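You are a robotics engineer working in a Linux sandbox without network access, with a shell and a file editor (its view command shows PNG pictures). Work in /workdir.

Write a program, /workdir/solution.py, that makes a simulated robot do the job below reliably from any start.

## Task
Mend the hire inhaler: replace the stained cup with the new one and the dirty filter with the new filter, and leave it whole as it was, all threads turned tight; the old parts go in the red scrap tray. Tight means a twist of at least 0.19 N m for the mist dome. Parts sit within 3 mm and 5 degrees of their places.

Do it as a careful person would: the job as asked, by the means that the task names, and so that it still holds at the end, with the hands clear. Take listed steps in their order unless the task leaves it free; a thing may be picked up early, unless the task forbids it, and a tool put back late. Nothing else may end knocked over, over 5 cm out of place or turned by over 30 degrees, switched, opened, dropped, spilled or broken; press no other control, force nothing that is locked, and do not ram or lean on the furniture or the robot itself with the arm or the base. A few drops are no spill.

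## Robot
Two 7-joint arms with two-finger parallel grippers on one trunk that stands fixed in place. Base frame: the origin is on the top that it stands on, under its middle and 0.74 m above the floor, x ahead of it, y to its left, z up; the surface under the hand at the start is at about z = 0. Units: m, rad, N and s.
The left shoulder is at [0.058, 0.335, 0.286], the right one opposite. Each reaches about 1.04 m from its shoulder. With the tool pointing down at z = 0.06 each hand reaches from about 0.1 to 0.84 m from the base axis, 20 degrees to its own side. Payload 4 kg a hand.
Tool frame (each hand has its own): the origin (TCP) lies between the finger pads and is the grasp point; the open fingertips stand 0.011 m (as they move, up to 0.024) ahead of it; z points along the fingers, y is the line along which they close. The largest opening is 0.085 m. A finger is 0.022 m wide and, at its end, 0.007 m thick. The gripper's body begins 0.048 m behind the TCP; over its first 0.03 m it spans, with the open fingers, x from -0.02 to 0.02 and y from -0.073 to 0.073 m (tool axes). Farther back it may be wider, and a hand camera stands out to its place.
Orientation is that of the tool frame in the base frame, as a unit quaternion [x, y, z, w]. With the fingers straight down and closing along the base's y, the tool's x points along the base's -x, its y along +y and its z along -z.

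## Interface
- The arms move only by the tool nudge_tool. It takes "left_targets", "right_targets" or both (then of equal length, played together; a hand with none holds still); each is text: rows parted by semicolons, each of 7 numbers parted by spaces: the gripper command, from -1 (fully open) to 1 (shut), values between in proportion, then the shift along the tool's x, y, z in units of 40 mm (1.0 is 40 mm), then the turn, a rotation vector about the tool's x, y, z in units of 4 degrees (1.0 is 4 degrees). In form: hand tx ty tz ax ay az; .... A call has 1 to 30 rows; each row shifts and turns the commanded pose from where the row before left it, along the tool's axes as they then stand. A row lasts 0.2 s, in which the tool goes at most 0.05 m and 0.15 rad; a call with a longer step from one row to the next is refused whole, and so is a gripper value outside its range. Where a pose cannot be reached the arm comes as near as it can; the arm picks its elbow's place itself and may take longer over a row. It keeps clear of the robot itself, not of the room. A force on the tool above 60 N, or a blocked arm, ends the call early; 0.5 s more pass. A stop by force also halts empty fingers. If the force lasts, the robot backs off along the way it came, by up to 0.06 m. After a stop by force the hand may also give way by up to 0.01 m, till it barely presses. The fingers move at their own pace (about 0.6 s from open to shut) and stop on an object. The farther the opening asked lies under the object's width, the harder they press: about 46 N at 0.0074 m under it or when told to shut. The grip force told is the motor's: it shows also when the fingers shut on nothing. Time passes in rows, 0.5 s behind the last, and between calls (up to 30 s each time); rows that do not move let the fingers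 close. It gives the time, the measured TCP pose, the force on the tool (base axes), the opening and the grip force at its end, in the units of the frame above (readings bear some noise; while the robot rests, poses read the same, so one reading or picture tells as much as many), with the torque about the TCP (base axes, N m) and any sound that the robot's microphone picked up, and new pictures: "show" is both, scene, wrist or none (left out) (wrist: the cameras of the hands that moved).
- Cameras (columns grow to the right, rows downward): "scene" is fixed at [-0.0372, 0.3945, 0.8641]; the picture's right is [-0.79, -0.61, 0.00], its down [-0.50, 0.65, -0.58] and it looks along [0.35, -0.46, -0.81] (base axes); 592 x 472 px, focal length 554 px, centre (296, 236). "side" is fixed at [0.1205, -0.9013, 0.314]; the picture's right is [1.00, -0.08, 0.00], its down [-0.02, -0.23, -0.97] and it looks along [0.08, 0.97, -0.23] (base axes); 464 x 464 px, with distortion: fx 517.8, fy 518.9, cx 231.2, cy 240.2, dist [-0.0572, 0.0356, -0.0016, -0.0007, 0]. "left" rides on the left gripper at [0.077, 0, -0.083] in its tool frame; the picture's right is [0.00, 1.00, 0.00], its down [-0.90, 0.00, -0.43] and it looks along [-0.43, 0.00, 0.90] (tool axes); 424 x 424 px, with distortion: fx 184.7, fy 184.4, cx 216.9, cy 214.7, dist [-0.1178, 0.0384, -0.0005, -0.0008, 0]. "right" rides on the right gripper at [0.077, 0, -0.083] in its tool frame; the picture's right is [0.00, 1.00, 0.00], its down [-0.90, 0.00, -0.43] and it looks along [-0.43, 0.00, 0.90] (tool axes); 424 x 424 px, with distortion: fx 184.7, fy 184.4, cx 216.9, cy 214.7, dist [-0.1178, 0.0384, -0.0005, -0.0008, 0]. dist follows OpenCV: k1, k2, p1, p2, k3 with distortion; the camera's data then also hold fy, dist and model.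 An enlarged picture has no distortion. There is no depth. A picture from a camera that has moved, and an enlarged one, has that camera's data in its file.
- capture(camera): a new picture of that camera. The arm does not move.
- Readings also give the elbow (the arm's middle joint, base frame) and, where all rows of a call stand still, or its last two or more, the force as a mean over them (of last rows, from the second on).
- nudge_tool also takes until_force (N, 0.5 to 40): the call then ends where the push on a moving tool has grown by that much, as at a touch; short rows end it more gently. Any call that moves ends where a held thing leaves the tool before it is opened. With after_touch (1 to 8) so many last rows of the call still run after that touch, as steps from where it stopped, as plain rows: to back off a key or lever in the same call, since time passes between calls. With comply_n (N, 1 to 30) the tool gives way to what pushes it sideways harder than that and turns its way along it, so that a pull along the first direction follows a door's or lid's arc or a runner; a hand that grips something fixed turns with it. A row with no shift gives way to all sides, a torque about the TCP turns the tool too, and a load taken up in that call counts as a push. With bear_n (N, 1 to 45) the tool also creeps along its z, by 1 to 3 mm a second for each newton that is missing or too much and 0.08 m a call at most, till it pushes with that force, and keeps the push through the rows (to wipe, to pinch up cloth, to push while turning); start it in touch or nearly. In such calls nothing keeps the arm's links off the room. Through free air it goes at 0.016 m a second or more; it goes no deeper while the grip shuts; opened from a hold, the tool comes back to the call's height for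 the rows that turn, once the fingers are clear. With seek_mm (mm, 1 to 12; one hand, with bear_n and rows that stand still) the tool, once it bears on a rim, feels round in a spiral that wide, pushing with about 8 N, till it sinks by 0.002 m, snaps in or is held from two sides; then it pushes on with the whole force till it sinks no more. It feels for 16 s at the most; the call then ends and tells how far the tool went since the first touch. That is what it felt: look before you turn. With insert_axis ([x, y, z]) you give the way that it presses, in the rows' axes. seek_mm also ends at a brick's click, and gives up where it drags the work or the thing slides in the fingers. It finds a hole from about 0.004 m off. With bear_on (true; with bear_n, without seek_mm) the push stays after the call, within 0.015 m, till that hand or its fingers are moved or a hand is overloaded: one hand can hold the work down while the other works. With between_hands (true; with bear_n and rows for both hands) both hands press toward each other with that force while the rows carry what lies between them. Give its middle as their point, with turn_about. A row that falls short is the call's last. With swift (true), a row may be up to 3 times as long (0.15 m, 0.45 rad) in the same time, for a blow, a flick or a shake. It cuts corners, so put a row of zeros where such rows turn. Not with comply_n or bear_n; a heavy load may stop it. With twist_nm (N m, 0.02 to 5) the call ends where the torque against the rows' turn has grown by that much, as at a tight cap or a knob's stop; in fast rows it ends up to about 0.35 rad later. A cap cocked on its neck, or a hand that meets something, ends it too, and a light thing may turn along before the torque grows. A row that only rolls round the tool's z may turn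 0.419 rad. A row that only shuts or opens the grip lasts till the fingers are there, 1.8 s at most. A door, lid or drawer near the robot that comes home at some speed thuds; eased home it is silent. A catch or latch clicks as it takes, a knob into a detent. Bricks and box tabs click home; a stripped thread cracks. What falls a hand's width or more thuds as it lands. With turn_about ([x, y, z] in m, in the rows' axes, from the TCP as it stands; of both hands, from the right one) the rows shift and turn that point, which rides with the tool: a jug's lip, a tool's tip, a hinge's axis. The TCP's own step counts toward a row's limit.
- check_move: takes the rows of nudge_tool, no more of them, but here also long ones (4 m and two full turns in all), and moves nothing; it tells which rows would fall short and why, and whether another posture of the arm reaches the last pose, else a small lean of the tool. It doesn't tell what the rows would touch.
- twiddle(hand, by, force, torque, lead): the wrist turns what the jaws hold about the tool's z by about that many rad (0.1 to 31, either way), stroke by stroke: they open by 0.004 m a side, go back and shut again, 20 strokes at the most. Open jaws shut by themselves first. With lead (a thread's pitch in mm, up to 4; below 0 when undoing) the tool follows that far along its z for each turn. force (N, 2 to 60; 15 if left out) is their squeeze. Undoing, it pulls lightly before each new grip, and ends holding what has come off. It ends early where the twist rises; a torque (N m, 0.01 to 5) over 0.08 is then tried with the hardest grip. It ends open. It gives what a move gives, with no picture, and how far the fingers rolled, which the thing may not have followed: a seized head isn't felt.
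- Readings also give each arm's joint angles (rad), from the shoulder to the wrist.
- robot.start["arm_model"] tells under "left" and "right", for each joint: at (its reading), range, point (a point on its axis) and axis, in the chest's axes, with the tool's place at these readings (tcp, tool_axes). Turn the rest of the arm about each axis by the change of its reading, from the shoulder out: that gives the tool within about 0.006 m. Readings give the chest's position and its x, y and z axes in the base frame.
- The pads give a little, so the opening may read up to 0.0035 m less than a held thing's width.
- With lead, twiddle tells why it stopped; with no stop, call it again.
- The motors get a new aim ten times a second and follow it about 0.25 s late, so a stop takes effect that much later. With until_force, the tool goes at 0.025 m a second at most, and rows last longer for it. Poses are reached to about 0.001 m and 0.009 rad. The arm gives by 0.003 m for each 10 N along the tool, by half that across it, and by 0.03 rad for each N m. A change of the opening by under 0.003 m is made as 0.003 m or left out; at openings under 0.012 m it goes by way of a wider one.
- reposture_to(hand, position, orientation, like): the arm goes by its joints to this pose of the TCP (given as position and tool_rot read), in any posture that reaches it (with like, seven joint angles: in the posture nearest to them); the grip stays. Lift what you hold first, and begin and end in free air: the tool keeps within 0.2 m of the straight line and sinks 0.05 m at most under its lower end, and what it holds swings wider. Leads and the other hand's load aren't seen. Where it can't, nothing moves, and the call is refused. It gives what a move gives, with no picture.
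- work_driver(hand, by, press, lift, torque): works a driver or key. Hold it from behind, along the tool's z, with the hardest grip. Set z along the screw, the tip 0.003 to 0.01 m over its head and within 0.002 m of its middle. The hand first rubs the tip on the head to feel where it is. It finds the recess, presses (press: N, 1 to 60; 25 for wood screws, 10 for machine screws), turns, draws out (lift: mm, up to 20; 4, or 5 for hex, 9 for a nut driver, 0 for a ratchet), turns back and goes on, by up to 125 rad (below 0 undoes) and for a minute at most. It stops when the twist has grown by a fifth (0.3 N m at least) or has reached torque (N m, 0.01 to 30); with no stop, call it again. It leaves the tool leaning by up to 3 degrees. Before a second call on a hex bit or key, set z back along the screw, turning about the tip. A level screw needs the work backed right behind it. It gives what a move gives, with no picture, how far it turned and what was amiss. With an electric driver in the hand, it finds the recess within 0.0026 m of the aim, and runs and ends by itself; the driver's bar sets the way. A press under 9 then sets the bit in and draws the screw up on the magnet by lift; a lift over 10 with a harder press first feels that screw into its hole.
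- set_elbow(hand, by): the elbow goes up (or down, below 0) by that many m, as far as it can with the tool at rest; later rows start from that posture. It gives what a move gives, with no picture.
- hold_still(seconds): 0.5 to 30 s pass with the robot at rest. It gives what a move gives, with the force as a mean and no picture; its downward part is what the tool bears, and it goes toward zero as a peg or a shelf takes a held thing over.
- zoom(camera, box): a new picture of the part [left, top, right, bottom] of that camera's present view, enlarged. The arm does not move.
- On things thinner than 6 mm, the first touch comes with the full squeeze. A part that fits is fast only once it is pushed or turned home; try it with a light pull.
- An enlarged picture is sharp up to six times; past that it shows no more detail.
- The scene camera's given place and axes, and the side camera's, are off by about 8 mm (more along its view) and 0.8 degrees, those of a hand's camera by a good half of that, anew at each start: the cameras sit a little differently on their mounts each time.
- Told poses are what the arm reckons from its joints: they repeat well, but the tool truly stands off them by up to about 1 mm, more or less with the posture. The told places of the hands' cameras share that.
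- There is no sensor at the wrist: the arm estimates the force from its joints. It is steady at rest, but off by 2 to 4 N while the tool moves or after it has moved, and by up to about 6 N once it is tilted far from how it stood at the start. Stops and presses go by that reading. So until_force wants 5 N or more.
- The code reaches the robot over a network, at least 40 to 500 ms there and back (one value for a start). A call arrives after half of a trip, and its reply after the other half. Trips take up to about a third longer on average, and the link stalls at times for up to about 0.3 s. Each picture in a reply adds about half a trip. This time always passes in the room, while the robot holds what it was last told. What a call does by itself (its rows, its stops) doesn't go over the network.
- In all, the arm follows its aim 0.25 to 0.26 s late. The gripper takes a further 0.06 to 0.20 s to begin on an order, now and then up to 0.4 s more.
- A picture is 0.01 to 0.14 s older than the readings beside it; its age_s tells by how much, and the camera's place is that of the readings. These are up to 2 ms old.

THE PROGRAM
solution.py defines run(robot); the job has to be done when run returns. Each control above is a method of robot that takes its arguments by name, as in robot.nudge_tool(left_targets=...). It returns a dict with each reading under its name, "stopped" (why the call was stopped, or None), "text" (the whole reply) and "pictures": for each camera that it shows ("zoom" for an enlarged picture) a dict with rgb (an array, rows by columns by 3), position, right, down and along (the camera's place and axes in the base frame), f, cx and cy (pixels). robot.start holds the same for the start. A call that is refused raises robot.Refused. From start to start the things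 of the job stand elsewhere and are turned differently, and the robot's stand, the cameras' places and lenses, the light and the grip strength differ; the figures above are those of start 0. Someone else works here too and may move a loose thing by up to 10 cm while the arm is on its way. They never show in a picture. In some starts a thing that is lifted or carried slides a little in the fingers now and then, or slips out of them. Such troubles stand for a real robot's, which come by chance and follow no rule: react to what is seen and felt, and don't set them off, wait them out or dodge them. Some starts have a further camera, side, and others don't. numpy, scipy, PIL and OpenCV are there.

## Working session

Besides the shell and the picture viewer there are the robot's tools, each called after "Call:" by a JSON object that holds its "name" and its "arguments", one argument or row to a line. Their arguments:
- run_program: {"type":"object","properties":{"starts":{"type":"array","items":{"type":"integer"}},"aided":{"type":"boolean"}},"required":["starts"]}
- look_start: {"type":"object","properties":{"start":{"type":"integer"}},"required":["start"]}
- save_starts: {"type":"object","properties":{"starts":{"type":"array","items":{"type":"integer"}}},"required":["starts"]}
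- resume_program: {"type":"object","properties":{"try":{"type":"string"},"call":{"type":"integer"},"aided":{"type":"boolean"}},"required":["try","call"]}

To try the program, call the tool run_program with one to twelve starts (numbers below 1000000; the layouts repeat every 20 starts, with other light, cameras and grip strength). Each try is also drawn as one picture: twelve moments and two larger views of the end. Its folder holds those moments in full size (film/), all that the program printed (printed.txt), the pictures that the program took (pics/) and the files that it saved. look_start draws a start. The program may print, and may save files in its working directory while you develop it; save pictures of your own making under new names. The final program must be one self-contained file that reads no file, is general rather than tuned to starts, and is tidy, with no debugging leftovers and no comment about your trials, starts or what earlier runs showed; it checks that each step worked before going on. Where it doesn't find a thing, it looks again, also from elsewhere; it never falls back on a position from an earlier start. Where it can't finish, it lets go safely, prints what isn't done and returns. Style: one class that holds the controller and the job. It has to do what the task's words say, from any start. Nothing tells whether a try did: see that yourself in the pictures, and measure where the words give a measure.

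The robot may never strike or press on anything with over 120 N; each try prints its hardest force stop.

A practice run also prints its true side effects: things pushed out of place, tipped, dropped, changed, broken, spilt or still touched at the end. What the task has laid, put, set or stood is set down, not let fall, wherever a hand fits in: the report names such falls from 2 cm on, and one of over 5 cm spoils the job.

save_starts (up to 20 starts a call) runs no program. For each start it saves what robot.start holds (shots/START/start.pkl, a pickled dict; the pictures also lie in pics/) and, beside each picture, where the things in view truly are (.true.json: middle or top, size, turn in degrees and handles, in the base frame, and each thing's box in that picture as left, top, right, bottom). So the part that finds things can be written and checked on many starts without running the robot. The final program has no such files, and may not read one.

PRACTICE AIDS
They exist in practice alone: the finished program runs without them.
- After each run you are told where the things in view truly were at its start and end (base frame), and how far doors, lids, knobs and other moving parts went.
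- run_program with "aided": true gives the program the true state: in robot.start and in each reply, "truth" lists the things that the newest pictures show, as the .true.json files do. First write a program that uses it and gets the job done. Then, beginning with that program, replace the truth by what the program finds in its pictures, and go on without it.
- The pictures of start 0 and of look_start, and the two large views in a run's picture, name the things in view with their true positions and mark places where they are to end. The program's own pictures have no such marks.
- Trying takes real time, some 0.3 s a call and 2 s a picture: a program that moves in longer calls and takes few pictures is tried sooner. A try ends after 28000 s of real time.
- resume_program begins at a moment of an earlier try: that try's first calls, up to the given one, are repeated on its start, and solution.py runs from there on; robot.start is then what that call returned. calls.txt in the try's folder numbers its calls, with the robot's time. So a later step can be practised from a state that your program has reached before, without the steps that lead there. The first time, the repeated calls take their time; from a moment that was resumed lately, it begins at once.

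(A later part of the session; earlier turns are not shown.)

```bash
cd /workdir && cat src/c_motion.py src/d_looking.py
```

```text
class InhalerMender:
    """Drives the two arms and does the repair. A step that goes wrong raises RuntimeError and is begun anew."""

    def __init__(self, robot):
        self.robot = robot
        self.readings = dict(robot.start)
        self.sounds = []
        self.asked = {hand: WIDEST for hand in HANDS}
        self.aim = {hand: (self.tcp(hand), self.axes(hand)) for hand in HANDS}
        self.held = {hand: None for hand in HANDS}
        self.touching = {hand: False for hand in HANDS}
        self.mount_errors, self.table_tints = {}, {}
        self.rounds = 0
        self.parts, self.last_seen = {}, {}
        self.seated = {DOME, CAP, OLD_CUP, OLD_FILTER}
        self.inhaler = self.tray = self.leaflet = self.overview = self.clutter = None

    # ---- Talking to the robot ----

    def call(self, control, **arguments):
        try:
            reply = getattr(self.robot, control)(**arguments)
        except self.robot.Refused as refusal:
            raise RuntimeError(f"the robot refused {control}: {refusal}") from refusal
        self.readings.update(reply)
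        self.sounds += re.findall("snap|pop", " ".join(re.findall("heard:.*", reply["text"])))
        return reply

    def tcp(self, hand):
        return np.array(self.readings[hand + "_position"])

    def axes(self, hand):
        return Rotation.from_quat(self.readings[hand + "_tool_rot"]).as_matrix()

    def opening(self, hand):
        return self.readings[hand + "_opening"]

    def force(self, hand):
        return np.array(self.readings[hand + "_ft_force"])

    def twist(self, hand):
        return self.readings[hand + "_torque"][2]

    def holds(self, hand, name):
        return self.opening(hand) > self.asked[hand] + 0.002 and abs(self.opening(hand) - 2 * BUILD[name].radius) < 0.006

    def rows(self, hand, tcps, axes):
        """The rows that lead from the commanded pose through the given poses."""
        grip = np.clip(1 - 2 * self.asked[hand] / WIDEST, -1, 1)
        rows, (last_tcp, last_axes) = [], self.aim[hand]
        for tcp, turned in zip(tcps, axes):
            shift = (tcp - last_tcp) @ last_axes / 0.04
            turn = Rotation.from_matrix(last_axes.T @ turned).as_rotvec(degrees=True) / 4
            rows.append(" ".join(f"{value:.5f}" for value in (grip, *shift, *turn)))
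            last_tcp, last_axes = tcp, turned
        return rows

    def reckon(self, hand, doubt=0.0):
        """Draws the reckoned command toward the measured pose, which scatters round it by half a millimetre."""
        tcp, axes = self.aim[hand]
        turn = Rotation.from_matrix(self.axes(hand).T @ axes).as_rotvec()
        self.aim[hand] = (self.tcp(hand) + np.clip(doubt * (tcp - self.tcp(hand)), -0.0006, 0.0006),
                          self.axes(hand) @ Rotation.from_rotvec(doubt * turn).as_matrix())

    def follow(self, hand, tcps, axes, **options):
        """Goes through poses, one to a row, and tells whether it got to the last."""
        rows, way, stopped = self.rows(hand, tcps, axes), tcps[-1] - self.aim[hand][0], False
        while rows and not stopped:
            reply = self.call("nudge_tool", **{hand + "_targets": ";".join(rows[:30])}, **options)
            rows, stopped = rows[30:], reply["stopped"] or "out of reach" in reply["text"]
        self.aim[hand] = tcps[-1], axes[-1]
        if stopped and "on the row's line" in reply["text"] and "until_force" in options:
            self.aim[hand] = tcps[-1] + dot(self.tcp(hand) - tcps[-1], unit(way)) * unit(way), axes[-1]
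        elif stopped or "bear_n" in options:
            self.reckon(hand)
        elif not self.touching[hand]:
            self.reckon(hand, np.clip(1 - length(way) / 0.3, 0.3, 0.7))
        load = self.held[hand]
        if load and (not self.holds(hand, load.name) or "left the tool" in reply["text"]):
            self.held[hand] = None
            self.lose(in_room(load, self.tcp(hand), self.axes(hand)))
            raise RuntimeError(f"the {load.name} slipped out of the fingers")
        return not stopped

    def in_reach(self, hand, tcps, axes):
        rows = ";".join(self.rows(hand, tcps, axes))
        return "fall short" not in self.call("check_move", **{hand + "_targets": rows})["text"]

    def line(self, hand, tcp, axes=None, step=0.02):
        start, start_axes = self.aim[hand]
        turn = np.zeros(3) if axes is None else Rotation.from_matrix(start_axes.T @ axes).as_rotvec()
        count = int(max(length(tcp - start) / step, length(turn) / 0.12) - 1e-6) + 1
        shares = np.arange(1, count + 1)[:, None] / count
        return start + shares * (tcp - start), start_axes @ Rotation.from_rotvec(shares * turn).as_matrix()

    def move(self, hand, tcp, axes=None, step=0.02, **options):
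        return self.follow(hand, *self.line(hand, tcp, axes, step), **options)

    def rise(self, hand, by, step=0.02):
        self.touching[hand] = False
        self.move(hand, self.aim[hand][0] + by * UP, None, step)

    def stay(self, hand, rows, **options):
        tcp, axes = self.aim[hand]
        return self.follow(hand, [tcp] * rows, [axes] * rows, **options)

    def set_jaws(self, hand, opening):
        self.asked[hand] = opening
        self.stay(hand, 1)

    def gives_way(self, hand, force):
        """Pushes down with about that force, and tells whether the hand sank."""
        before = self.tcp(hand)[2]
        self.move(hand, np.append(self.aim[hand][0][:2], before - force * GIVE), step=0.002)
        return before - self.tcp(hand)[2] > 0.45 * force * GIVE

    def comes_off(self, hand, most):
        """Pulls up harder and harder, up to that force, and tells whether the part in the fingers came along."""
        before, (tcp, axes) = self.tcp(hand)[2], self.aim[hand]
        for lift in np.arange(0.002, most * GIVE + 0.009, 0.0015):
            self.move(hand, tcp + lift * UP, axes, 0.001)
            if self.tcp(hand)[2] > before + 0.003 and self.force(hand)[2] > -6:
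                return True
            if self.force(hand)[2] < -most:
                break
        self.move(hand, self.aim[hand][0] + self.force(hand)[2] * GIVE * UP, axes, 0.002)
        return False

    def ease(self, hand):
        """Takes the push off the hand."""
        if self.tcp(hand)[2] > self.aim[hand][0][2] + 0.001:
            self.move(hand, np.append(self.aim[hand][0][:2], self.tcp(hand)[2]), step=0.002)

    def lower(self, hand, height, push=7):
        """Feels its way straight down to a height, and tells how far above it the hand was held up."""
        self.touching[hand] = True
        for _ in range(4):
            arrived = self.move(hand, np.append(self.aim[hand][0][:2], height), step=0.004, until_force=push)
            if arrived or self.tcp(hand)[2] < height + 0.0035 or not self.gives_way(hand, push + 4):
                break
        self.ease(hand)
        return self.tcp(hand)[2] - height

    # ---- Keeping clear ----

    def gap(self, hand, points, ignore=()):
        """Distance from points to the nearest thing that this hand could meet."""
        other = OTHER[hand]
        gaps = [trunk_gap(points) - 0.004, arm_gap(points, other, *rest_pose(other), elbow_up(other, *rest_pose(other)).elbow)]
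        if "table" not in ignore:
            gaps.append(points[..., 2] + 0.003)
        if "other arm" not in ignore:
            gaps.append(arm_gap(points, other, self.tcp(other), self.axes(other), np.array(self.readings[other + "_elbow"])))
        if self.inhaler and "inhaler" not in ignore:
            gaps.append(box_gap(to_local(self.inhaler, points) - BODY_HALF[2] * UP, BODY_HALF - 0.004) - 0.004)
        if self.inhaler and "seats" not in ignore:
            local = to_local(self.inhaler, points)
            gaps += [cylinder_gap(local, seat.at, UP, seat.radius - 0.0015, 0, seat.height) for seat in (BUILD[WELL], BUILD[SOCKET])]
        if self.tray:
            local = to_local(self.tray, points) - TRAY_HALF[2] * UP
            gaps.append(np.maximum(box_gap(local, TRAY_HALF), -box_gap(local[..., :2], TRAY_HALF[:2] - 0.006)))
        if self.leaflet:
            gaps.append(leaflet_gap(to_local(self.leaflet, points)) - 0.005)
        if self.clutter is not None and "clutter" not in ignore:
            gaps.append(np.maximum(in_cells(self.clutter, points), points[..., 2] - CLUTTER_TOP))
        for name, part in self.parts.items():
            if name not in ignore:
                gaps += [cylinder_gap(points, part.foot, part.axis, *solid) for solid in BUILD[name].solids]
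        return np.min(gaps, axis=0)

    def clearance(self, hand, tcps, axes, opening, load=None, ignore=()):
        """The free space round the hand, its load and the forearm, for each of some poses."""
        balls = hand_balls(opening)
        if load:
            balls = np.vstack([balls, load_balls(load)])
        points = tcps[:, None] + np.einsum("nij,bj->nbi", axes, balls[:, :3])
        arm = elbow_up(hand, tcps, axes)
        forearm = arm.wrist[:, None] + np.array([0.25, 0.5, 0.75, 1.0])[:, None] * (arm.elbow - arm.wrist)[:, None]
        radii = np.append(balls[:, 3], [0.055] * 4)
        return (self.gap(hand, np.concatenate([points, forearm], 1), ignore) - radii).min(1)

    def own_clearance(self, hand, tcps, axes):
        return self.clearance(hand, tcps, axes, max(self.opening(hand), self.asked[hand]), self.held[hand])

    def awkwardness(self, hand, tcps, axes, opening, ignore=()):
        """A cost for working at each of some poses, infinite where the hand doesn't fit or reach."""
        stops = (tcps, tcps + 0.05 * UP)
        free = np.minimum(*(self.clearance(hand, stop, axes, opening, None, (*ignore, "other arm")) for stop in stops))
        low, high = (elbow_up(hand, stop, axes) for stop in stops)
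        room = np.minimum(low.room, high.room)
        cost = (100 * np.maximum(0.02 - free, 0) + 3 * np.maximum(0.3 - room, 0)
                + 4 * np.maximum(length((tcps - SHOULDER[hand])[:, :2]) - 0.5, 0)
                + 2 * np.arccos(np.minimum(-axes[:, 2, 2], 1)) + 0.05 * abs(low.joints[:, 6]))
        return np.where((free > 0.002) & (room > 0), cost, np.inf)

    def clear_routes(self, hand, tcp, axes):
        """Routes by way of two stops that touch nothing: the short and roomy ones first, then the narrow ones."""
        ends = np.array([stance_of(hand, self.tcp(hand), self.axes(hand)), stance_of(hand, tcp, axes)])
        rolled = -SIDE[hand] * self.readings[hand + "_joint angles"][6]
        ends[0, 2] = rolled + wrap(ends[0, 2] - rolled)
        end_tcps, end_axes = pose_of(hand, ends)
        end_free = self.own_clearance(hand, end_tcps, end_axes) - 0.002
        least_room = min(0.0, *elbow_up(hand, end_tcps, end_axes).room - 0.01)

        def passable(start, end, count, wanted):
            tcps, turned = pose_of(hand, np.linspace(start, end, count))
            wanted = np.minimum(wanted, (end_free + 0.1 * length(tcps[:, None] - end_tcps)).min(1))
            return elbow_up(hand, tcps, turned).room.min() > least_room and all(self.own_clearance(hand, tcps, turned) > wanted)

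        stops = ends[:, None] + DETOURS
        leaving, arriving = pose_of(hand, stops)[0]
        leg, lowest = leaving[:, None] - arriving, np.minimum.outer(leaving[:, 2], arriving[:, 2])
        detours = abs(DETOURS) @ [2, 1, 0.2, 0.5, 1]
        for wanted in (0.018, 0.005):
            costs = length(leg) + np.add.outer(detours, detours) + 20 * length(leg[..., :2]) * np.maximum(0.15 - lowest, 0)
            for _ in range(200):
                first, last = np.unravel_index(costs.argmin(), costs.shape)
                stances = np.array([ends[0], stops[0, first], stops[1, last], ends[1]])
                if costs[first, last] == np.inf:
                    break
                costs[first] += 0.02 if passable(*stances[:2], 12, wanted) else np.inf
                costs[:, last] += 0.02 if passable(*stances[2:], 12, wanted) else np.inf
                if costs[first, last] < np.inf and passable(*stances[1:3], 40, wanted):
                    tcps, turned = pose_of(hand, np.linspace(stances[:-1], stances[1:], 30, axis=1).reshape(-1, 5))
                    tcps[0], turned[0], tcps[-1], turned[-1] = *self.aim[hand], tcp, axes
                    yield tcps, turned
                costs[first, last] = np.inf

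    def travel(self, hand, tcp, axes):
        """Takes the hand to a pose by a clear route; where none is in reach, it raises the elbow and tries again."""
        self.touching[hand] = False
        for _ in range(3):
            for _, (tcps, turned) in zip(range(8), self.clear_routes(hand, tcp, axes)):
                if self.in_reach(hand, *paced(tcps, turned, 30)):
                    if self.follow(hand, *paced(tcps, turned)):
                        return
                    break
            self.call("set_elbow", hand=hand, by=0.2)
            self.reckon(hand)
        raise RuntimeError(f"the {hand} hand finds no clear way")

    def unfold(self, hand):
        """Brings the arm, high over everything, to its rest pose with the elbow on top."""
        tcp, axes = rest_pose(hand)
        self.rise(hand, 0.37 - self.tcp(hand)[2], 0.04)
        self.call("reposture_to", hand=hand, position=(tcp + 0.03 * UP).tolist(),
                  orientation=Rotation.from_matrix(axes).as_quat().tolist(), like=elbow_up(hand, tcp, axes).joints.tolist())
        self.reckon(hand)
        self.move(hand, tcp, axes)

    def resting(self, hand):
        return length(self.tcp(hand) - rest_pose(hand)[0]) < 0.04

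    def withdraw(self, hand):
        if not self.resting(hand):
            self.travel(hand, *rest_pose(hand))
            if abs(self.readings[hand + "_joint angles"][2]) > 0.35:
                self.unfold(hand)

    # ---- Looking ----

    def lens(self, hand, picture):
        """A picture's camera, with its place corrected by what is known of how it sits on its mount."""
        told = np.array(picture["position"]), np.column_stack([picture["right"], picture["down"], picture["along"]])
        view = Record(hand=hand, told=told, rgb=picture["rgb"], dist=picture.get("dist", np.zeros(5)),
                      centre=np.array([picture["cx"], picture["cy"]]), focal=np.array([picture["f"], picture.get("fy", picture["f"])]),
                      tcp=self.tcp(hand), tool=self.axes(hand), table=self.table_tints.get(hand))
        return remount(view, self.mount_errors.get(hand, np.zeros(6)))

    def picture(self, hand, points=None, margin=0.0):
        """A picture from the hand's camera: the whole of it, or the part round some points enlarged."""
        if points is None:
            return self.lens(hand, self.call("capture", camera=hand)["pictures"][hand])
        start = self.robot.start
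        first = self.lens(hand, start["pictures"][hand])
        points = (np.atleast_2d(points)[:, None] + margin * rim(UP, 8)).reshape(-1, 3)
        as_at_start = Rotation.from_quat(start[hand + "_tool_rot"]).apply((points - self.tcp(hand)) @ self.axes(hand))
        pixels = project(first, start[hand + "_position"] + as_at_start)
        whole = np.array(first.rgb.shape[1::-1])
        size = int(np.clip(np.ptp(pixels, axis=0).max(), whole.min() / 6, whole.min()))
        corner = np.clip((pixels.min(0) + pixels.max(0) - size) / 2, 0, whole - size).astype(int)
        return self.lens(hand, self.call("zoom", camera=hand, box=[*corner.tolist(), *(corner + size).tolist()])["pictures"]["zoom"])

    def vantage(self, hand, point, axes, slope=0.0, lowest=0.0):
        """The place from which the camera sees a point best, as near as there is room for and that far from the vertical."""
        slants, distances = pairs(np.radians(np.arange(-12.0, 29.0, 4.0)), np.arange(0.13, 0.45, 0.02))
        rays = np.column_stack([-np.sin(slants), 0 * slants, np.cos(slants)])
        tcps = point - (CAMERA_AT + distances[:, None] * rays) @ axes.T
        turned = np.broadcast_to(axes, (len(tcps), 3, 3))
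        sight = self.gap(hand, point - np.linspace(0.04, 0.12, 9)[:, None, None] * rays @ axes.T).min(0)
        cost = (distances + 0.2 * abs(slants + yaw_and_lean(axes)[1] - slope) + 10 * np.maximum(0.015 - sight, 0)
                + 30 * np.maximum(0.015 - self.own_clearance(hand, tcps, turned), 0) + 30 * np.maximum(lowest - tcps[:, 2], 0)
                + 20 * np.maximum(0.03 - elbow_up(hand, tcps, turned).room, 0))
        return Record(cost=cost.min(), tcp=tcps[cost.argmin()], axes=axes)

    def peer(self, hand, points, axes, margin):
        """A close view of some points from above."""
        points = np.atleast_2d(points)
        self.travel(hand, self.vantage(hand, np.append(points[:, :2].mean(0), points[:, 2].max()), axes).tcp, axes)
        return self.picture(hand, points, margin)

    def handiest(self, point):
        """Makes way for the hand that has the most freedom over a point, and tells which it is."""
        hand = min(HANDS, key=lambda hand: abs(length((point - SHOULDER[hand])[:2]) - 0.46) + 0.03 * self.resting(hand))
        self.withdraw(OTHER[hand])
        return hand

    def walk_round(self, point, margin):
        """Slanting views of a point from three sides, with the fingers higher than any part can stand."""
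        hand, views = self.handiest(point), []
        for side in bearing_of(hand, point) + np.array([-2.0, 0.0, 2.0]):
            options = tool_axes(*pairs(side + np.array([0, -0.3, 0.3, -0.6, 0.6]), [0.35, 0.1, -0.15]))
            places = [self.vantage(hand, point + 0.02 * UP, axes, 0.65, 0.175) for axes in options]
            best = places[np.argmin([place.cost + 0.01 * rank for rank, place in enumerate(places)])]
            self.travel(hand, best.tcp, best.axes)
            views.append(self.picture(hand, point, margin))
        return views

    def overlook(self, hand):
        """Pictures of the table from several places high above it, which differ from one time to the next."""
        self.withdraw(OTHER[hand])
        views = []
        for x, y in ((0.47, 0.44), (0.62, 0.1), (0.36, 0.06), (0.16, -0.16)):
            eye = np.array([x, y * SIDE[hand], 0.41])
            axes = tool_axes(bearing_of(hand, eye), -0.2)
            stance = stance_of(hand, eye - axes @ CAMERA_AT, axes) + np.sin(2.0 * self.rounds) * np.array([0, 0.06, -0.3, 0, 0])
            self.travel(hand, *pose_of(hand, stance))
            if self.asked[hand] < WIDEST:
                self.set_jaws(hand, WIDEST)
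            views.append(self.picture(hand))
        tint = self.table_tints.setdefault(hand, table_tint(views))
        for view in views:
            view.table = tint
        return views
```

```bash
cd /workdir && cat src/e_finding.py
```

```text
    # ---- Finding things ----

    def survey(self):
        for hand in HANDS:
            self.unfold(hand)
        self.look_over(NEW_CUP, NEW_FILTER)
        for hand in sorted(HANDS, key=self.resting):
            self.calibrate(hand)
        for view in self.overview:
            remount(view, self.mount_errors[view.hand])
        self.take_stock(NEW_CUP, NEW_FILTER)

    def look_over(self, *names):
        self.overview = [view for hand in sorted(HANDS, key=self.resting) for view in self.overlook(hand)]
        self.rounds += 1
        self.take_stock(*names)

    def take_stock(self, *names):
        """Finds the large things and the named parts in the pictures from above."""
        inhaler, tray, leaflet = (locate(self.overview, pattern) for pattern in (INHALER_PATTERN, TRAY_PATTERN, LEAFLET_PATTERN))
        if inhaler.match < 0.3 or tray.match < 0.2:
            raise RuntimeError("the inhaler or the tray is not to be seen")
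        if not self.inhaler or length(inhaler.at - self.inhaler.at) + 0.06 * abs(wrap(inhaler.yaw - self.inhaler.yaw)) > 0.009:
            self.place_inhaler(inhaler.at, inhaler.yaw)
        self.tray, self.leaflet = tray, leaflet if leaflet.match > 0.2 else None
        for name in names:
            for spot in self.sightings(name)[:1]:
                self.parts[name] = standing(name, spot)
        self.map_clutter()

    def map_clutter(self):
        """Takes whatever else hides the table before the robot for a tall thing, and maps the distance to it."""
        cells = ROOM[:, :, :1]
        known = (self.gap(HANDS[0], cells + 0.01 * UP, ("table", "clutter")) < 0.025) | (self.level(cells) > 0) | (cells[..., 0] < 0.06)
        self.clutter = ndimage.distance_transform_edt(known | (shown(self.overview, "table", ROOM[:, :, :3]).max(2, keepdims=True) > 0.4)) * CELL - 0.025

    def level(self, points):
        """The height of what a thing would rest on at some points."""
        return sum(height * (box_gap(to_local(frame, points)[..., :2], half[:2]) < 0)
                   for frame, half, height in ((self.inhaler, BODY_HALF, BODY_TOP), (self.tray, TRAY_HALF, TRAY_FLOOR)))

    def beneath(self, points):
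        return points * [1, 1, 0] + self.level(points)[..., None] * UP

    def seat_of(self, name):
        return to_base(self.inhaler, BUILD[BUILD[name].seat].at + BUILD[name].sits * UP)

    def place_inhaler(self, at, yaw):
        self.inhaler = Record(at=at * [1, 1, 0], yaw=yaw)
        self.parts.update({name: standing(name, self.seat_of(name)) for name in self.seated})

    def align(self, seat, point):
        """Corrects the inhaler's pose by where one of its seats is seen."""
        span = point - self.seat_of(DOME)
        turned = Record(at=np.zeros(3), yaw=self.inhaler.yaw if seat == WELL else np.arctan2(span[1], span[0]))
        self.place_inhaler(point - to_base(turned, BUILD[seat].at), turned.yaw)

    def calibrate(self, hand):
        """Finds how the hand's camera sits on its mount, from views of the cap and the mouthpiece from all sides."""
        self.withdraw(OTHER[hand])
        marks = self.parts[CAP], self.parts[DOME]
        tops = np.array([top_of(mark) for mark in marks])
        above, aside = np.append(tops.mean(0)[:2], 0.19), 0.05 * heading(self.inhaler.yaw)
        bearing, looks = bearing_of(hand, above), []
        for shift, roll in ((0.07 * UP + aside, -1.2), (0, -2.3), (0, -0.8), (0, 0.8), (0.07 * UP - aside, 1.2), (0, 2.3)):
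            self.travel(hand, above + shift, tool_axes(bearing + roll, 0.0))
            view = self.picture(hand, tops, 0.035)
            looks += [(view, 0), (view, 1)]
        looks += [(self.peer(hand, tops[0], tool_axes(bearing + roll, 0.0), 0.04), 0) for roll in (2.1, 0.0, -2.1)]
        sightings = [(view, index, project(view, top_of(fit([view], marks[index], 0.016)))) for view, index in looks]
        error, (cap, dome), misses = mount_error(sightings, tops)
        if np.percentile(misses, 75) > 0.001 or abs(length(cap - dome) - length(BUILD[SOCKET].at - BUILD[WELL].at)) > 0.003:
            raise RuntimeError(f"the {hand} camera's views of the inhaler don't agree")
        self.mount_errors[hand] = error
        self.align(WELL, np.append(dome, 0))
        self.align(SOCKET, np.append(cap, 0))

    def sightings(self, name):
        """Places where something of a part's size hides the ground in every picture from above, the likeliest first."""
        build, step = BUILD[name], 0.004
        spots = self.beneath(lattice(np.arange(-0.14, 0.8, step), np.arange(-0.65, 0.65, step), [0.0])[:, :, 0])
        points, size = spots + 0.012 * UP, build.radius / step
        grounds = [(colour, spots[..., 2] == level) for colour, level in (("table", 0), ("red", TRAY_FLOOR), ("white", BODY_TOP))]
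        in_one, in_most = (sum(count(self.overview, colour, points) * where for colour, where in grounds) for count in (shown, votes))
        unknown = ndimage.grey_opening((1 - in_one) * (self.gap(HANDS[0], points, (name, "table", "clutter")) > 0.002), 3)
        fullness = ndimage.gaussian_filter(unknown, 0.7 * size) - 2 * ndimage.gaussian_filter(unknown, 2.5 * size)
        hue = ndimage.gaussian_filter(votes(self.overview, build.colour, points), 0.5 * size)
        merit = fullness * (0.3 + hue) * np.minimum(ndimage.gaussian_filter(in_most, 2.5 * size) / 0.45, 1)
        peaks = (fullness == ndimage.maximum_filter(fullness, 11)) & (merit > 0.05)
        return list(spots[peaks][np.argsort(-merit[peaks])])

    def likely_poses(self, name, spot, reach):
        """A spread of the poses in which a part may have come to rest near a spot: on an end, on its side or askew."""
        chance, count = np.random.default_rng(self.rounds), 60000
        kinds = chance.choice(4, count, p=[0.1, 0.05, 0.45, 0.4])
        rises = np.choose(kinds, [1, -1, -0.27 * (name == DOME), chance.uniform(-1, 1, count)])[:, None]
        axes = rises * UP + np.sqrt(1 - rises ** 2) * heading(chance.uniform(-np.pi, np.pi, count))
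        points = self.beneath(spot + chance.uniform(-reach, reach, (count, 3)))
        points[:, 2] += (points[:, 2] > 0) * np.maximum(chance.uniform(-0.03, 0.04, count), 0)
        return resting_on(name, points, axes)

    def find(self, name):
        """A part as last seen. If it is lost, looks where its colour shows, in its seat, where it was and on the inhaler."""
        if name in self.parts:
            return self.parts[name]
        self.look_over(name)
        build = BUILD[name]
        sighted = [(spot, 0.025) for spot in self.sightings(name)[:3]]
        unsighted = [self.last_seen[name]] if name in self.last_seen else []
        unsighted += [to_base(self.inhaler, np.array([along, 0, 0])) for along in (0.055, -0.055)]
        self.parts.pop(name, None)
        for spot, reach in sighted[:1] + [(self.seat_of(name), 0.02)] + sighted[1:] + [(spot, 0.06) for spot in unsighted]:
            views = self.walk_round(self.beneath(spot) + 0.5 * build.height * UP, reach + 0.6 * build.height + 0.01)
            part = fit(views, self.likely_poses(name, spot, reach), 0.0005, 0.01)
            if part.match > 0.65 and colour_share(views, part) > 0.15:
                self.note(part)
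                self.map_clutter()
                return self.parts[name]
        raise RuntimeError(f"the {name} is not to be found")

    def note(self, part):
        """Keeps a part's pose, set straight where it nearly is so, and whether it is in its seat."""
        name, axis = part.name, np.sign(part.axis[2]) * UP if abs(part.axis[2]) > np.cos(0.1) else part.axis
        if name in (OLD_FILTER, NEW_FILTER) and axis[2] < 0:
            axis = -axis
        centre = (part.foot + top_of(part)) / 2
        part = Record(name=name, foot=centre - BUILD[name].height / 2 * axis, axis=axis)
        off, settled = part.foot - self.seat_of(name), resting_on(name, self.beneath(centre), axis)
        if axis[2] == 1 and length(off[:2]) < 0.008 and abs(off[2]) < BUILD[name].proud + 0.001:
            self.seated.add(name)
        elif length(settled.foot - part.foot) < 0.004:
            part = settled
        self.parts[name] = part

    def lose(self, part):
        self.parts.pop(part.name, None)
        self.seated.discard(part.name)
        self.last_seen[part.name] = middle(part)

    def recognise(self, view, name, reach):
        """Finds a part in a view, near where it is thought to be; else it counts as lost."""
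        part = fit([view], self.parts[name], reach, 0.2, slides=(1, 1, 0), turns=UP)
        self.parts[name] = part
        if part.match < 0.55:
            self.lose(part)
        return self.parts.get(name)

    def examine(self, hand, name, axes):
        part = self.parts[name]
        return self.recognise(self.peer(hand, [part.foot, top_of(part)], axes, BUILD[name].radius + 0.025), name, 0.012)

    def measure_load(self, hand):
        """Looks how far the held part has slid in the fingers."""
        tcp, axes = self.tcp(hand), self.axes(hand)
        part = in_room(self.held[hand], tcp, axes)
        found = fit([self.picture(hand, [part.foot, top_of(part)], BUILD[part.name].radius + 0.01)], part, 0.008, slides=UP)
        if found.match < 0.4:
            raise RuntimeError(f"the {part.name} sits askew in the fingers")
        self.held[hand] = in_tool(found, tcp, axes)

    def measure_seat(self, hand, name, axes):
        seat = standing(name, to_base(self.inhaler, BUILD[name].at))
        found = fit([self.peer(hand, top_of(seat), axes, 0.045)], seat, 0.012, slides=(1, 1, 0))
        if found.match < 0.5:
            self.miss(hand, "inhaler")
        self.align(name, found.foot)

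    def measure_tray(self, hand, axes):
        tray = locate([self.peer(hand, self.tray.at + 0.13 * UP, axes, 0.07)], TRAY_PATTERN)
        if tray.match < 0.35:
            self.miss(hand, "tray")
        self.tray = tray

    def miss(self, hand, thing):
        """Frees the hand and looks for a large thing that has gone from its place."""
        if self.held[hand]:
            self.park(hand)
        self.look_over()
        raise RuntimeError(f"the {thing} was not where it had been")

    def is_bare(self, hand, placing):
        view = self.peer(hand, placing.spot + 0.04 * UP, placing.axes, 0.06)
        points = placing.spot + np.linspace(0.005, 0.05, 10)[:, None, None] * rim(UP, 36)
        return np.mean(sample(1 - likeness(view, "table"), project(view, points)) > 0.9) < 0.02
```

```bash
cd /workdir && cat src/f_job.py
```

```text
    # ---- Handling parts ----

    def free_spots(self, hand, near):
        """Places on the bare table with room round them, the handiest first."""
        xs, ys = pairs(np.arange(0.08, 0.56, 0.02), np.arange(-0.36, 0.37, 0.02))
        spots = np.column_stack([xs, ys, 0 * xs])
        room = elbow_up(hand, spots + 0.03 * UP, tool_axes(bearing_of(hand, spots), 0.0)).room
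        space = np.min([self.gap(hand, spots + 0.02 * UP, ("other arm", "table")), self.gap(hand, spots + 0.15 * UP, ("other arm",)) - 0.02], axis=0)
        cost = length(spots - near) + 10 * np.maximum(0.085 - space, 0) + 2 * np.maximum(0.25 - room, 0)
        return spots[cost.argsort()[:40:4]]

    def tray_spots(self, hand, name):
        """Places on the tray's floor that keep clear of its walls and of what lies in it."""
        alongs, acrosses = pairs([-0.025, 0.025, -0.042, 0.042], [0, -0.02, 0.02])
        spots = to_base(self.tray, np.column_stack([alongs, acrosses, 0 * alongs + TRAY_FLOOR]))
        return spots[self.gap(hand, spots + 0.01 * UP, (name, "other arm", "table")) > BUILD[name].height / 2 + 0.006]

    def best_placing(self, hand, load, spots, erect=True, ignore=()):
        best = Record(cost=np.inf, axes=None)
        for rank, spot in enumerate(spots):
            if 0.1 * rank < best.cost:
                tcps, axes = placings(load, spot, erect)
                costs = 0.1 * rank + self.awkwardness(hand, tcps, axes, roomy(load.name), (load.name, *ignore))
                costs += 6 * (1 - axes[0, 2] @ load.axis) * erect
                if costs.min() < best.cost:
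                    best = Record(cost=costs.min(), spot=spot, tcp=tcps[costs.argmin()], axes=axes[costs.argmin()])
        return best

    def best_grip(self, name, placing, most_lean, deep=False):
        """The handiest hand and pose for taking a part, given how it could then be placed."""
        part, best = self.parts[name], Record(cost=np.inf)
        tcps, axes, leans = grips(part, most_lean, deep)
        for hand in HANDS:
            costs = self.awkwardness(hand, tcps, axes, roomy(name), (name, "seats") if name in self.seated else (name,))
            costs += 0.4 * self.resting(hand)
            tried = set()
            for index in costs.argsort():
                load = in_tool(part, tcps[index], axes[index])
                kind = leans[index], np.sign(round(load.axis[0] + np.sin(leans[index])))
                if costs[index] < best.cost and kind not in tried:
                    tried.add(kind)
                    cost = costs[index] + placing(hand, load).cost
                    if cost < best.cost:
                        best = Record(cost=cost, hand=hand, axes=axes[index], offset=tcps[index] - part.foot)
        return best

    def aim_at(self, name, choose):
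        """Looks closely at a part from the pose that `choose` picks, till it lies as that pose assumes."""
        for _ in range(4):
            assumed, grip = self.parts[name], choose()
            if grip.cost == np.inf:
                raise RuntimeError(f"neither hand can get at the {name}")
            self.withdraw(OTHER[grip.hand])
            self.asked[grip.hand] = roomy(name)
            yaw, lean = yaw_and_lean(grip.axes)
            part = self.examine(grip.hand, name, tool_axes(yaw, np.clip(lean, -0.3, 0.3)))
            if not part:
                break
            if name in self.seated:
                self.align(BUILD[name].seat, part.foot)
                self.parts[name] = part
            if length(part.foot - assumed.foot) < 0.006 and length(part.axis - assumed.axis) < 0.1:
                return grip
        raise RuntimeError(f"the {name} is not where it was")

    def grasp(self, name, grip):
        hand, seen, build = grip.hand, self.parts[name], BUILD[name]
        hover = np.append((seen.foot + grip.offset)[:2], load_balls(seen)[:, 2].max() + 0.031)
        self.travel(hand, hover + 0.015 * UP, grip.axes)
        self.move(hand, hover, grip.axes)
        part = self.recognise(self.picture(hand, [seen.foot, top_of(seen)], build.radius + 0.015), name, 0.003)
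        if not part:
            raise RuntimeError(f"the {name} is not where it was")
        part.foot = (part.foot + seen.foot) / 2
        tcp = part.foot + grip.offset
        self.move(hand, np.append(tcp[:2], hover[2] - 0.002))
        if self.lower(hand, tcp[2]) < 0.004:
            self.set_jaws(hand, build.shut)
        if not self.holds(hand, name):
            self.lose(part)
            raise RuntimeError(f"the fingers didn't get round the {name}")
        self.held[hand] = in_tool(self.parts.pop(name), self.tcp(hand), self.axes(hand))

    def lift(self, hand):
        """Raises a grasped part just clear of its seat, or of what it stood on."""
        part = in_room(self.held[hand], self.tcp(hand), self.axes(hand))
        self.seated.discard(part.name)
        in_seat = length((part.foot - self.seat_of(part.name))[:2]) < 0.02
        self.rise(hand, in_seat * max(BUILD[part.name].mouth - load_balls(part)[:, 2].min(), 0) + 0.012, 0.005)

    def release(self, hand):
        part, self.held[hand] = in_room(self.held[hand], self.tcp(hand), self.axes(hand)), None
        if part.name in self.seated:
            part = standing(part.name, self.seat_of(part.name))
        else:
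            part = resting_on(part.name, self.beneath((part.foot + top_of(part)) / 2), part.axis)
        self.note(part)
        self.set_jaws(hand, roomy(part.name))
        self.rise(hand, load_balls(part)[:, 2].max() + 0.042 - self.tcp(hand)[2], 0.012)

    def set_down(self, hand, placing):
        if placing.cost == np.inf:
            raise RuntimeError(f"there is no room to set the {self.held[hand].name} down")
        self.travel(hand, placing.tcp + 0.04 * UP, placing.axes)
        self.move(hand, placing.tcp + 0.032 * UP, placing.axes)
        if self.lower(hand, placing.tcp[2] - 0.006, 6) > 0.019:
            raise RuntimeError(f"something is in the way of the {self.held[hand].name}")
        self.release(hand)

    def park(self, hand):
        """Stands what the hand holds on a bare place of the table."""
        spots = list(self.free_spots(hand, self.tcp(hand)))
        placing = self.best_placing(hand, self.held[hand], spots)
        while placing.cost < np.inf and not self.is_bare(hand, placing):
            spots = [spot for spot in spots if length(spot - placing.spot) > 0.05]
            placing = self.best_placing(hand, self.held[hand], spots)
        self.set_down(hand, placing)

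    def stand_free(self, name):
        """Moves a part that is hard to get at into the open, and turns it toward upright if it has fallen."""
        spots = {hand: self.free_spots(hand, self.parts[name].foot) for hand in HANDS}
        grip = self.aim_at(name, lambda: self.best_grip(name, lambda hand, load: self.best_placing(hand, load, spots[hand]), 60, True))
        self.grasp(name, grip)
        self.lift(grip.hand)
        self.park(grip.hand)

    def seat_placing(self, hand, load):
        covered = {DOME: NEW_CUP, CAP: NEW_FILTER}.get(load.name)
        return self.best_placing(hand, load, [self.seat_of(load.name)], ignore=("seats", covered))

    def take_for_seat(self, name):
        """Picks a part up in such a way that it can go into its seat, and tells with which hand."""
        def choose():
            return self.best_grip(name, self.seat_placing, 0 if name == DOME else 15)

        for _ in range(4):
            if upright(self.find(name)) and choose().cost < np.inf:
                grip = self.aim_at(name, choose)
                self.grasp(name, grip)
                return grip.hand
            self.stand_free(name)
        raise RuntimeError(f"the {name} can't be stood upright")

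    def insert(self, hand):
        """Lowers the held part into its seat."""
        name = self.held[hand].name
        build = BUILD[name]
        for miss in ((0, 0), (0, 0), (0.0015, 0), (-0.0015, 0), (0, 0.0015), (0, -0.0015)):
            axes = self.seat_placing(hand, self.held[hand]).axes
            if axes is None:
                raise RuntimeError(f"the hand can't bring the {name} to its seat")
            self.measure_seat(hand, build.seat, axes)
            self.measure_load(hand)
            mouth = self.seat_of(name) - axes @ self.held[hand].foot + axes[:, :2] @ miss + (build.mouth - build.sits) * UP
            self.travel(hand, mouth + 0.012 * UP, axes)
            for above in (0.007, 0.003):
                self.move(hand, mouth + above * UP, axes)
            self.measure_load(hand)
            if self.lower(hand, build.sits - axes[2] @ self.held[hand].foot - 0.001, 9) < build.proud + 0.001:
                self.seated.add(name)
                return
            self.rise(hand, mouth[2] + 0.014 - self.tcp(hand)[2], 0.005)
        raise RuntimeError(f"the {name} doesn't go into its seat")

    # ---- The dome's thread ----

    def free_rolls(self, hand, tcp):
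        """The widest range of yaws through which the upright hand can roll about the dome."""
        yaws = bearing_of(hand, tcp) + np.linspace(-2.65, 2.65, 54)
        costs = self.awkwardness(hand, np.tile(tcp, (len(yaws), 1)), tool_axes(yaws, 0.0), roomy(DOME), (DOME, OLD_CUP, NEW_CUP, "seats"))
        runs, count = ndimage.label(costs < np.inf)
        if not count:
            return np.zeros(2)
        return yaws[runs == np.bincount(runs)[1:].argmax() + 1][[0, -1]]

    def yaw(self, hand):
        bearing = bearing_of(hand, self.tcp(hand))
        return bearing + wrap(yaw_and_lean(self.axes(hand))[0] - bearing)

    def roll(self, hand, by, step, climb=0.0, **options):
        """Rolls the hand about its own axis, anticlockwise as seen from above."""
        tcp, axes = self.aim[hand]
        count = int(abs(by) / step) + 1
        shares = np.arange(1, count + 1)[:, None] / count
        turned = axes @ Rotation.from_rotvec(-by * shares * UP).as_matrix()
        return self.follow(hand, tcp - climb * shares * axes[:, 2], turned, **options)

    def screw(self, hand, by, step, **options):
        """Turns the dome, taking a new grip where the wrist runs out. Tells whether it went the whole way."""
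        first, last = self.free_rolls(hand, self.tcp(hand))[::int(np.sign(by))]
        if abs(last - first) < 0.5:
            raise RuntimeError("the hand has no room to turn the dome")
        while abs(by) > 0.02:
            if (last - self.yaw(hand)) * np.sign(by) < min(abs(by), 0.3):
                self.regrip(hand, first)
            stroke = np.sign(by) * min(abs(by), abs(last - self.yaw(hand)))
            if not self.roll(hand, stroke, step, stroke * THREAD_LEAD, **options):
                return False
            by -= stroke
        return True

    def regrip(self, hand, yaw):
        """Lets the dome go, rolls back with the palm well clear of the mouthpiece, and takes it again."""
        load, self.held[hand] = self.held[hand], None
        self.relax(hand)
        self.set_jaws(hand, roomy(DOME))
        self.rise(hand, 0.009)
        self.roll(hand, yaw - self.yaw(hand), 0.35)
        tcp = self.seat_of(DOME) + DOME_GRIP + 0.003 * UP
        for above in (0.007, 0.004):
            self.move(hand, tcp + above * UP, tool_axes(yaw, 0.0))
        self.lower(hand, tcp[2])
        self.set_jaws(hand, BUILD[DOME].shut)
        self.held[hand] = load

    def relax(self, hand):
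        """Takes off the push that is left after bearing down."""
        push = self.force(hand)[2]
        if push > 5:
            self.move(hand, self.aim[hand][0] + push * GIVE * UP, step=0.002)
            self.reckon(hand)

    def dome_grip(self):
        tcp, best = self.parts[DOME].foot + DOME_GRIP, Record(cost=np.inf)
        for hand in HANDS:
            first, last = self.free_rolls(hand, tcp)
            room = elbow_up(hand, tcp, tool_axes((first + last) / 2, 0.0)).room
            cost = 5.3 - (last - first) + 3 * max(0.3 - room, 0) + 0.4 * self.resting(hand)
            if last - first > 0.5 and cost < best.cost:
                best = Record(cost=cost, hand=hand, axes=tool_axes(first, 0.0), offset=DOME_GRIP)
        return best

    def take_dome_off(self):
        self.find(DOME)
        if DOME not in self.seated:
            return self.clear_away(DOME)
        grip = self.aim_at(DOME, self.dome_grip)
        hand = grip.hand
        self.grasp(DOME, grip)
        self.stay(hand, 4, bear_n=12)
        self.screw(hand, 0.5, 0.05, bear_n=12)
        self.relax(hand)
        for stroke in (THREAD_ANGLE + 0.6, 1.5, 3.0):
            self.screw(hand, stroke, 0.25)
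            if self.comes_off(hand, 7):
                self.lift(hand)
                return self.park(hand)
        raise RuntimeError("the mist dome doesn't come off its thread")

    def put_dome_on(self):
        hand = self.take_for_seat(DOME)
        idle = self.twist(hand)
        if DOME not in self.seated:
            self.lift(hand)
            self.insert(hand)
            self.stay(hand, 4, bear_n=8)
            self.screw(hand, 1.0 - THREAD_ANGLE, 0.2, bear_n=10, twist_nm=0.7)
        self.screw(hand, -THREAD_ANGLE, 0.04, bear_n=12, twist_nm=0.6)
        for _ in range(5):
            self.roll(hand, -0.02, 0.011, bear_n=12)
            twist = self.twist(hand)
            if twist > idle + 3 * TIGHT:
                break
        self.relax(hand)
        self.release(hand)
        twist -= max(idle, self.twist(hand))
        print(f"The mist dome took a twist of {twist:.2f} N m.")
        if twist < 2 * TIGHT:
            raise RuntimeError("the mist dome isn't tight")
        self.check_seated(hand, DOME)

    # ---- The filter cap's push fit ----

    def pulling_poses(self):
        """Poses that lean apart: the hand on the cap's side grips the cap, the other presses the inhaler down."""
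        cap, outward = self.parts[CAP], heading(np.float64(self.inhaler.yaw))
        hand = "left" if outward[1] > 0 else "right"
        tcps, axes, _ = grips(cap, 15)
        costs = self.awkwardness(hand, tcps, axes, roomy(CAP), (CAP, "seats", "inhaler"))
        press_axes = tool_axes(*pairs(YAWS, np.radians(np.arange(-35.0, 36.0, 5.0))))
        press_axes = press_axes[press_axes[:, :, 2] @ outward > 0.25]
        press_tcps = self.pressing_place(press_axes)
        press_costs = self.awkwardness(OTHER[hand], press_tcps, press_axes, 0.0, ("inhaler",))
        balls, press_balls = hand_balls(2 * BUILD[CAP].radius), hand_balls(0.0)
        pressing = press_tcps[:, None] + np.einsum("nij,bj->nbi", press_axes, press_balls[:, :3])
        best = Record(cost=np.inf)
        for index in np.flatnonzero((costs < np.inf) & (axes[:, :, 2] @ outward < -0.05)):
            pulling = tcps[index] + balls[:, :3] @ axes[index].T
            apart = (length(pressing[:, :, None] - pulling) - press_balls[:, 3:] - balls[:, 3]).min((1, 2))
            both = np.where(apart > 0.006, costs[index] + press_costs + 200 * np.maximum(0.014 - apart, 0), np.inf)
            if both.min() < best.cost:
                best = Record(cost=both.min(), hand=hand, axes=axes[index], offset=tcps[index] - cap.foot, press_axes=press_axes[both.argmin()])
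        return best

    def pressing_place(self, axes):
        return to_base(self.inhaler, HOLD_AT) + 0.005 * UP - tip_reach(0.0) * axes[..., 2]

    def take_cap_off(self):
        self.find(CAP)
        if CAP not in self.seated:
            return self.clear_away(CAP)
        grip = self.aim_at(CAP, self.pulling_poses)
        hand, helper = grip.hand, OTHER[grip.hand]
        self.grasp(CAP, grip)
        press = self.pressing_place(grip.press_axes)
        aside = press + 0.06 * UP - 0.06 * heading(np.float64(self.inhaler.yaw))
        self.set_jaws(helper, 0.0)
        self.travel(helper, aside, grip.press_axes)
        try:
            if not self.move(helper, press + 0.025 * UP, grip.press_axes) or abs(self.lower(helper, press[2] - 0.008) - 0.008) > 0.006:
                raise RuntimeError("the second hand doesn't get to the inhaler's top")
            self.stay(helper, 6, bear_n=35, bear_on=True, insert_axis=(-UP @ self.axes(helper)).tolist())
            if not self.comes_off(hand, 50):
                raise RuntimeError("the filter cap doesn't come off")
            self.lift(hand)
        finally:
            self.rise(helper, 0.035, 0.01)
            self.reckon(helper)
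            self.move(helper, aside, grip.press_axes)
            self.withdraw(helper)
        self.park(hand)

    def put_cap_on(self):
        hand = self.take_for_seat(CAP)
        if CAP not in self.seated:
            self.lift(hand)
            self.insert(hand)
        self.release(hand)
        axes = tool_axes(self.yaw(hand), 0.0)
        top = self.seat_of(CAP) + (BUILD[CAP].height + tip_reach(0.0)) * UP
        self.set_jaws(hand, 0.0)
        self.move(hand, top + 0.01 * UP, axes)
        self.lower(hand, top[2] - 0.003)
        for force in (30, 45):
            self.stay(hand, 8, bear_n=force)
            if self.sounds[-1:] == ["snap"]:
                break
        self.relax(hand)
        self.rise(hand, 0.02)
        self.check_seated(hand, CAP)
        if self.sounds[-1:] != ["snap"]:
            raise RuntimeError("the filter cap hasn't snapped home")

    # ---- The job ----

    def clear_away(self, name):
        """Moves a part that has fallen on the inhaler or into the tray out of the way."""
        if self.level(middle(self.parts[name])) > 0:
            self.stand_free(name)

    def in_tray(self, part):
        return self.level(middle(part)) == TRAY_FLOOR and load_balls(part)[:, 2].min() < 2 * TRAY_HALF[2] - 0.006

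    def scrap(self, name):
        def placing(hand, load):
            return self.best_placing(hand, load, self.tray_spots(hand, name), erect=False)

        if self.in_tray(self.find(name)):
            return
        grip = self.aim_at(name, lambda: self.best_grip(name, placing, 30, name not in self.seated))
        hand = grip.hand
        self.grasp(name, grip)
        self.lift(hand)
        self.measure_tray(hand, tool_axes(bearing_of(hand, self.tray.at), 0.0))
        self.set_down(hand, placing(hand, self.held[hand]))
        if not self.examine(hand, name, self.aim[hand][1]) or not self.in_tray(self.parts[name]):
            raise RuntimeError(f"the {name} is not where it was set down")

    def check_scrap(self, name):
        """Makes sure that an old part still lies in the tray."""
        if name in self.parts:
            hand = self.handiest(self.tray.at)
            self.measure_tray(hand, tool_axes(bearing_of(hand, self.tray.at), 0.0))
            self.examine(hand, name, self.aim[hand][1])
        self.scrap(name)

    def install(self, name):
        self.find(name)
        if name not in self.seated:
            hand = self.take_for_seat(name)
            self.lift(hand)
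            self.insert(hand)
            self.release(hand)
            self.check_seated(hand, name)

    def check_seated(self, hand, name):
        expected = self.parts[name]
        part = self.examine(hand, name, self.aim[hand][1])
        if not part or length(part.foot - self.seat_of(name)) > 0.003:
            self.lose(expected)
            raise RuntimeError(f"the {name} isn't seen in its place")

    def let_go(self):
        """Leaves a part that is in its seat there, stands any other on the table, and frees the hands."""
        for hand in HANDS:
            load = self.held[hand]
            if load and load.name in self.seated:
                self.relax(hand)
                self.release(hand)
                continue
            if self.touching[hand] and not load:
                self.set_jaws(hand, min(self.opening(hand) + 0.008, WIDEST))
            if self.tcp(hand)[2] < 0.13:
                self.rise(hand, 0.04, 0.01)
            if load:
                self.park(hand)

    def attempt(self, step, times):
        for _ in range(times):
            try:
                step()
                return True
            except RuntimeError as trouble:
                print(f"Trouble: {trouble}.")
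                if step != self.let_go:
                    self.attempt(self.let_go, 2)
        return False

    def mend(self):
        steps = [("finding the inhaler, the tray and the new parts", self.survey),
                 ("taking the mist dome off", self.take_dome_off),
                 ("putting the stained cup in the tray", lambda: self.scrap(OLD_CUP)),
                 ("taking the filter cap off", self.take_cap_off),
                 ("fitting the new cup", lambda: self.install(NEW_CUP)),
                 ("screwing the mist dome on", self.put_dome_on),
                 ("putting the dirty filter in the tray", lambda: self.scrap(OLD_FILTER)),
                 ("fitting the new filter", lambda: self.install(NEW_FILTER)),
                 ("pressing the filter cap on", self.put_cap_on),
                 ("a last look at the dirty filter", lambda: self.check_scrap(OLD_FILTER)),
                 ("a last look at the stained cup", lambda: self.check_scrap(OLD_CUP))]
        while steps and self.attempt(steps[0][1], 6):
            steps.pop(0)
        for hand in HANDS:
            self.attempt(lambda: self.withdraw(hand), 2)
        print("Not done: " + "; ".join(words for words, _ in steps) + "." if steps else "The inhaler is mended.")
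```

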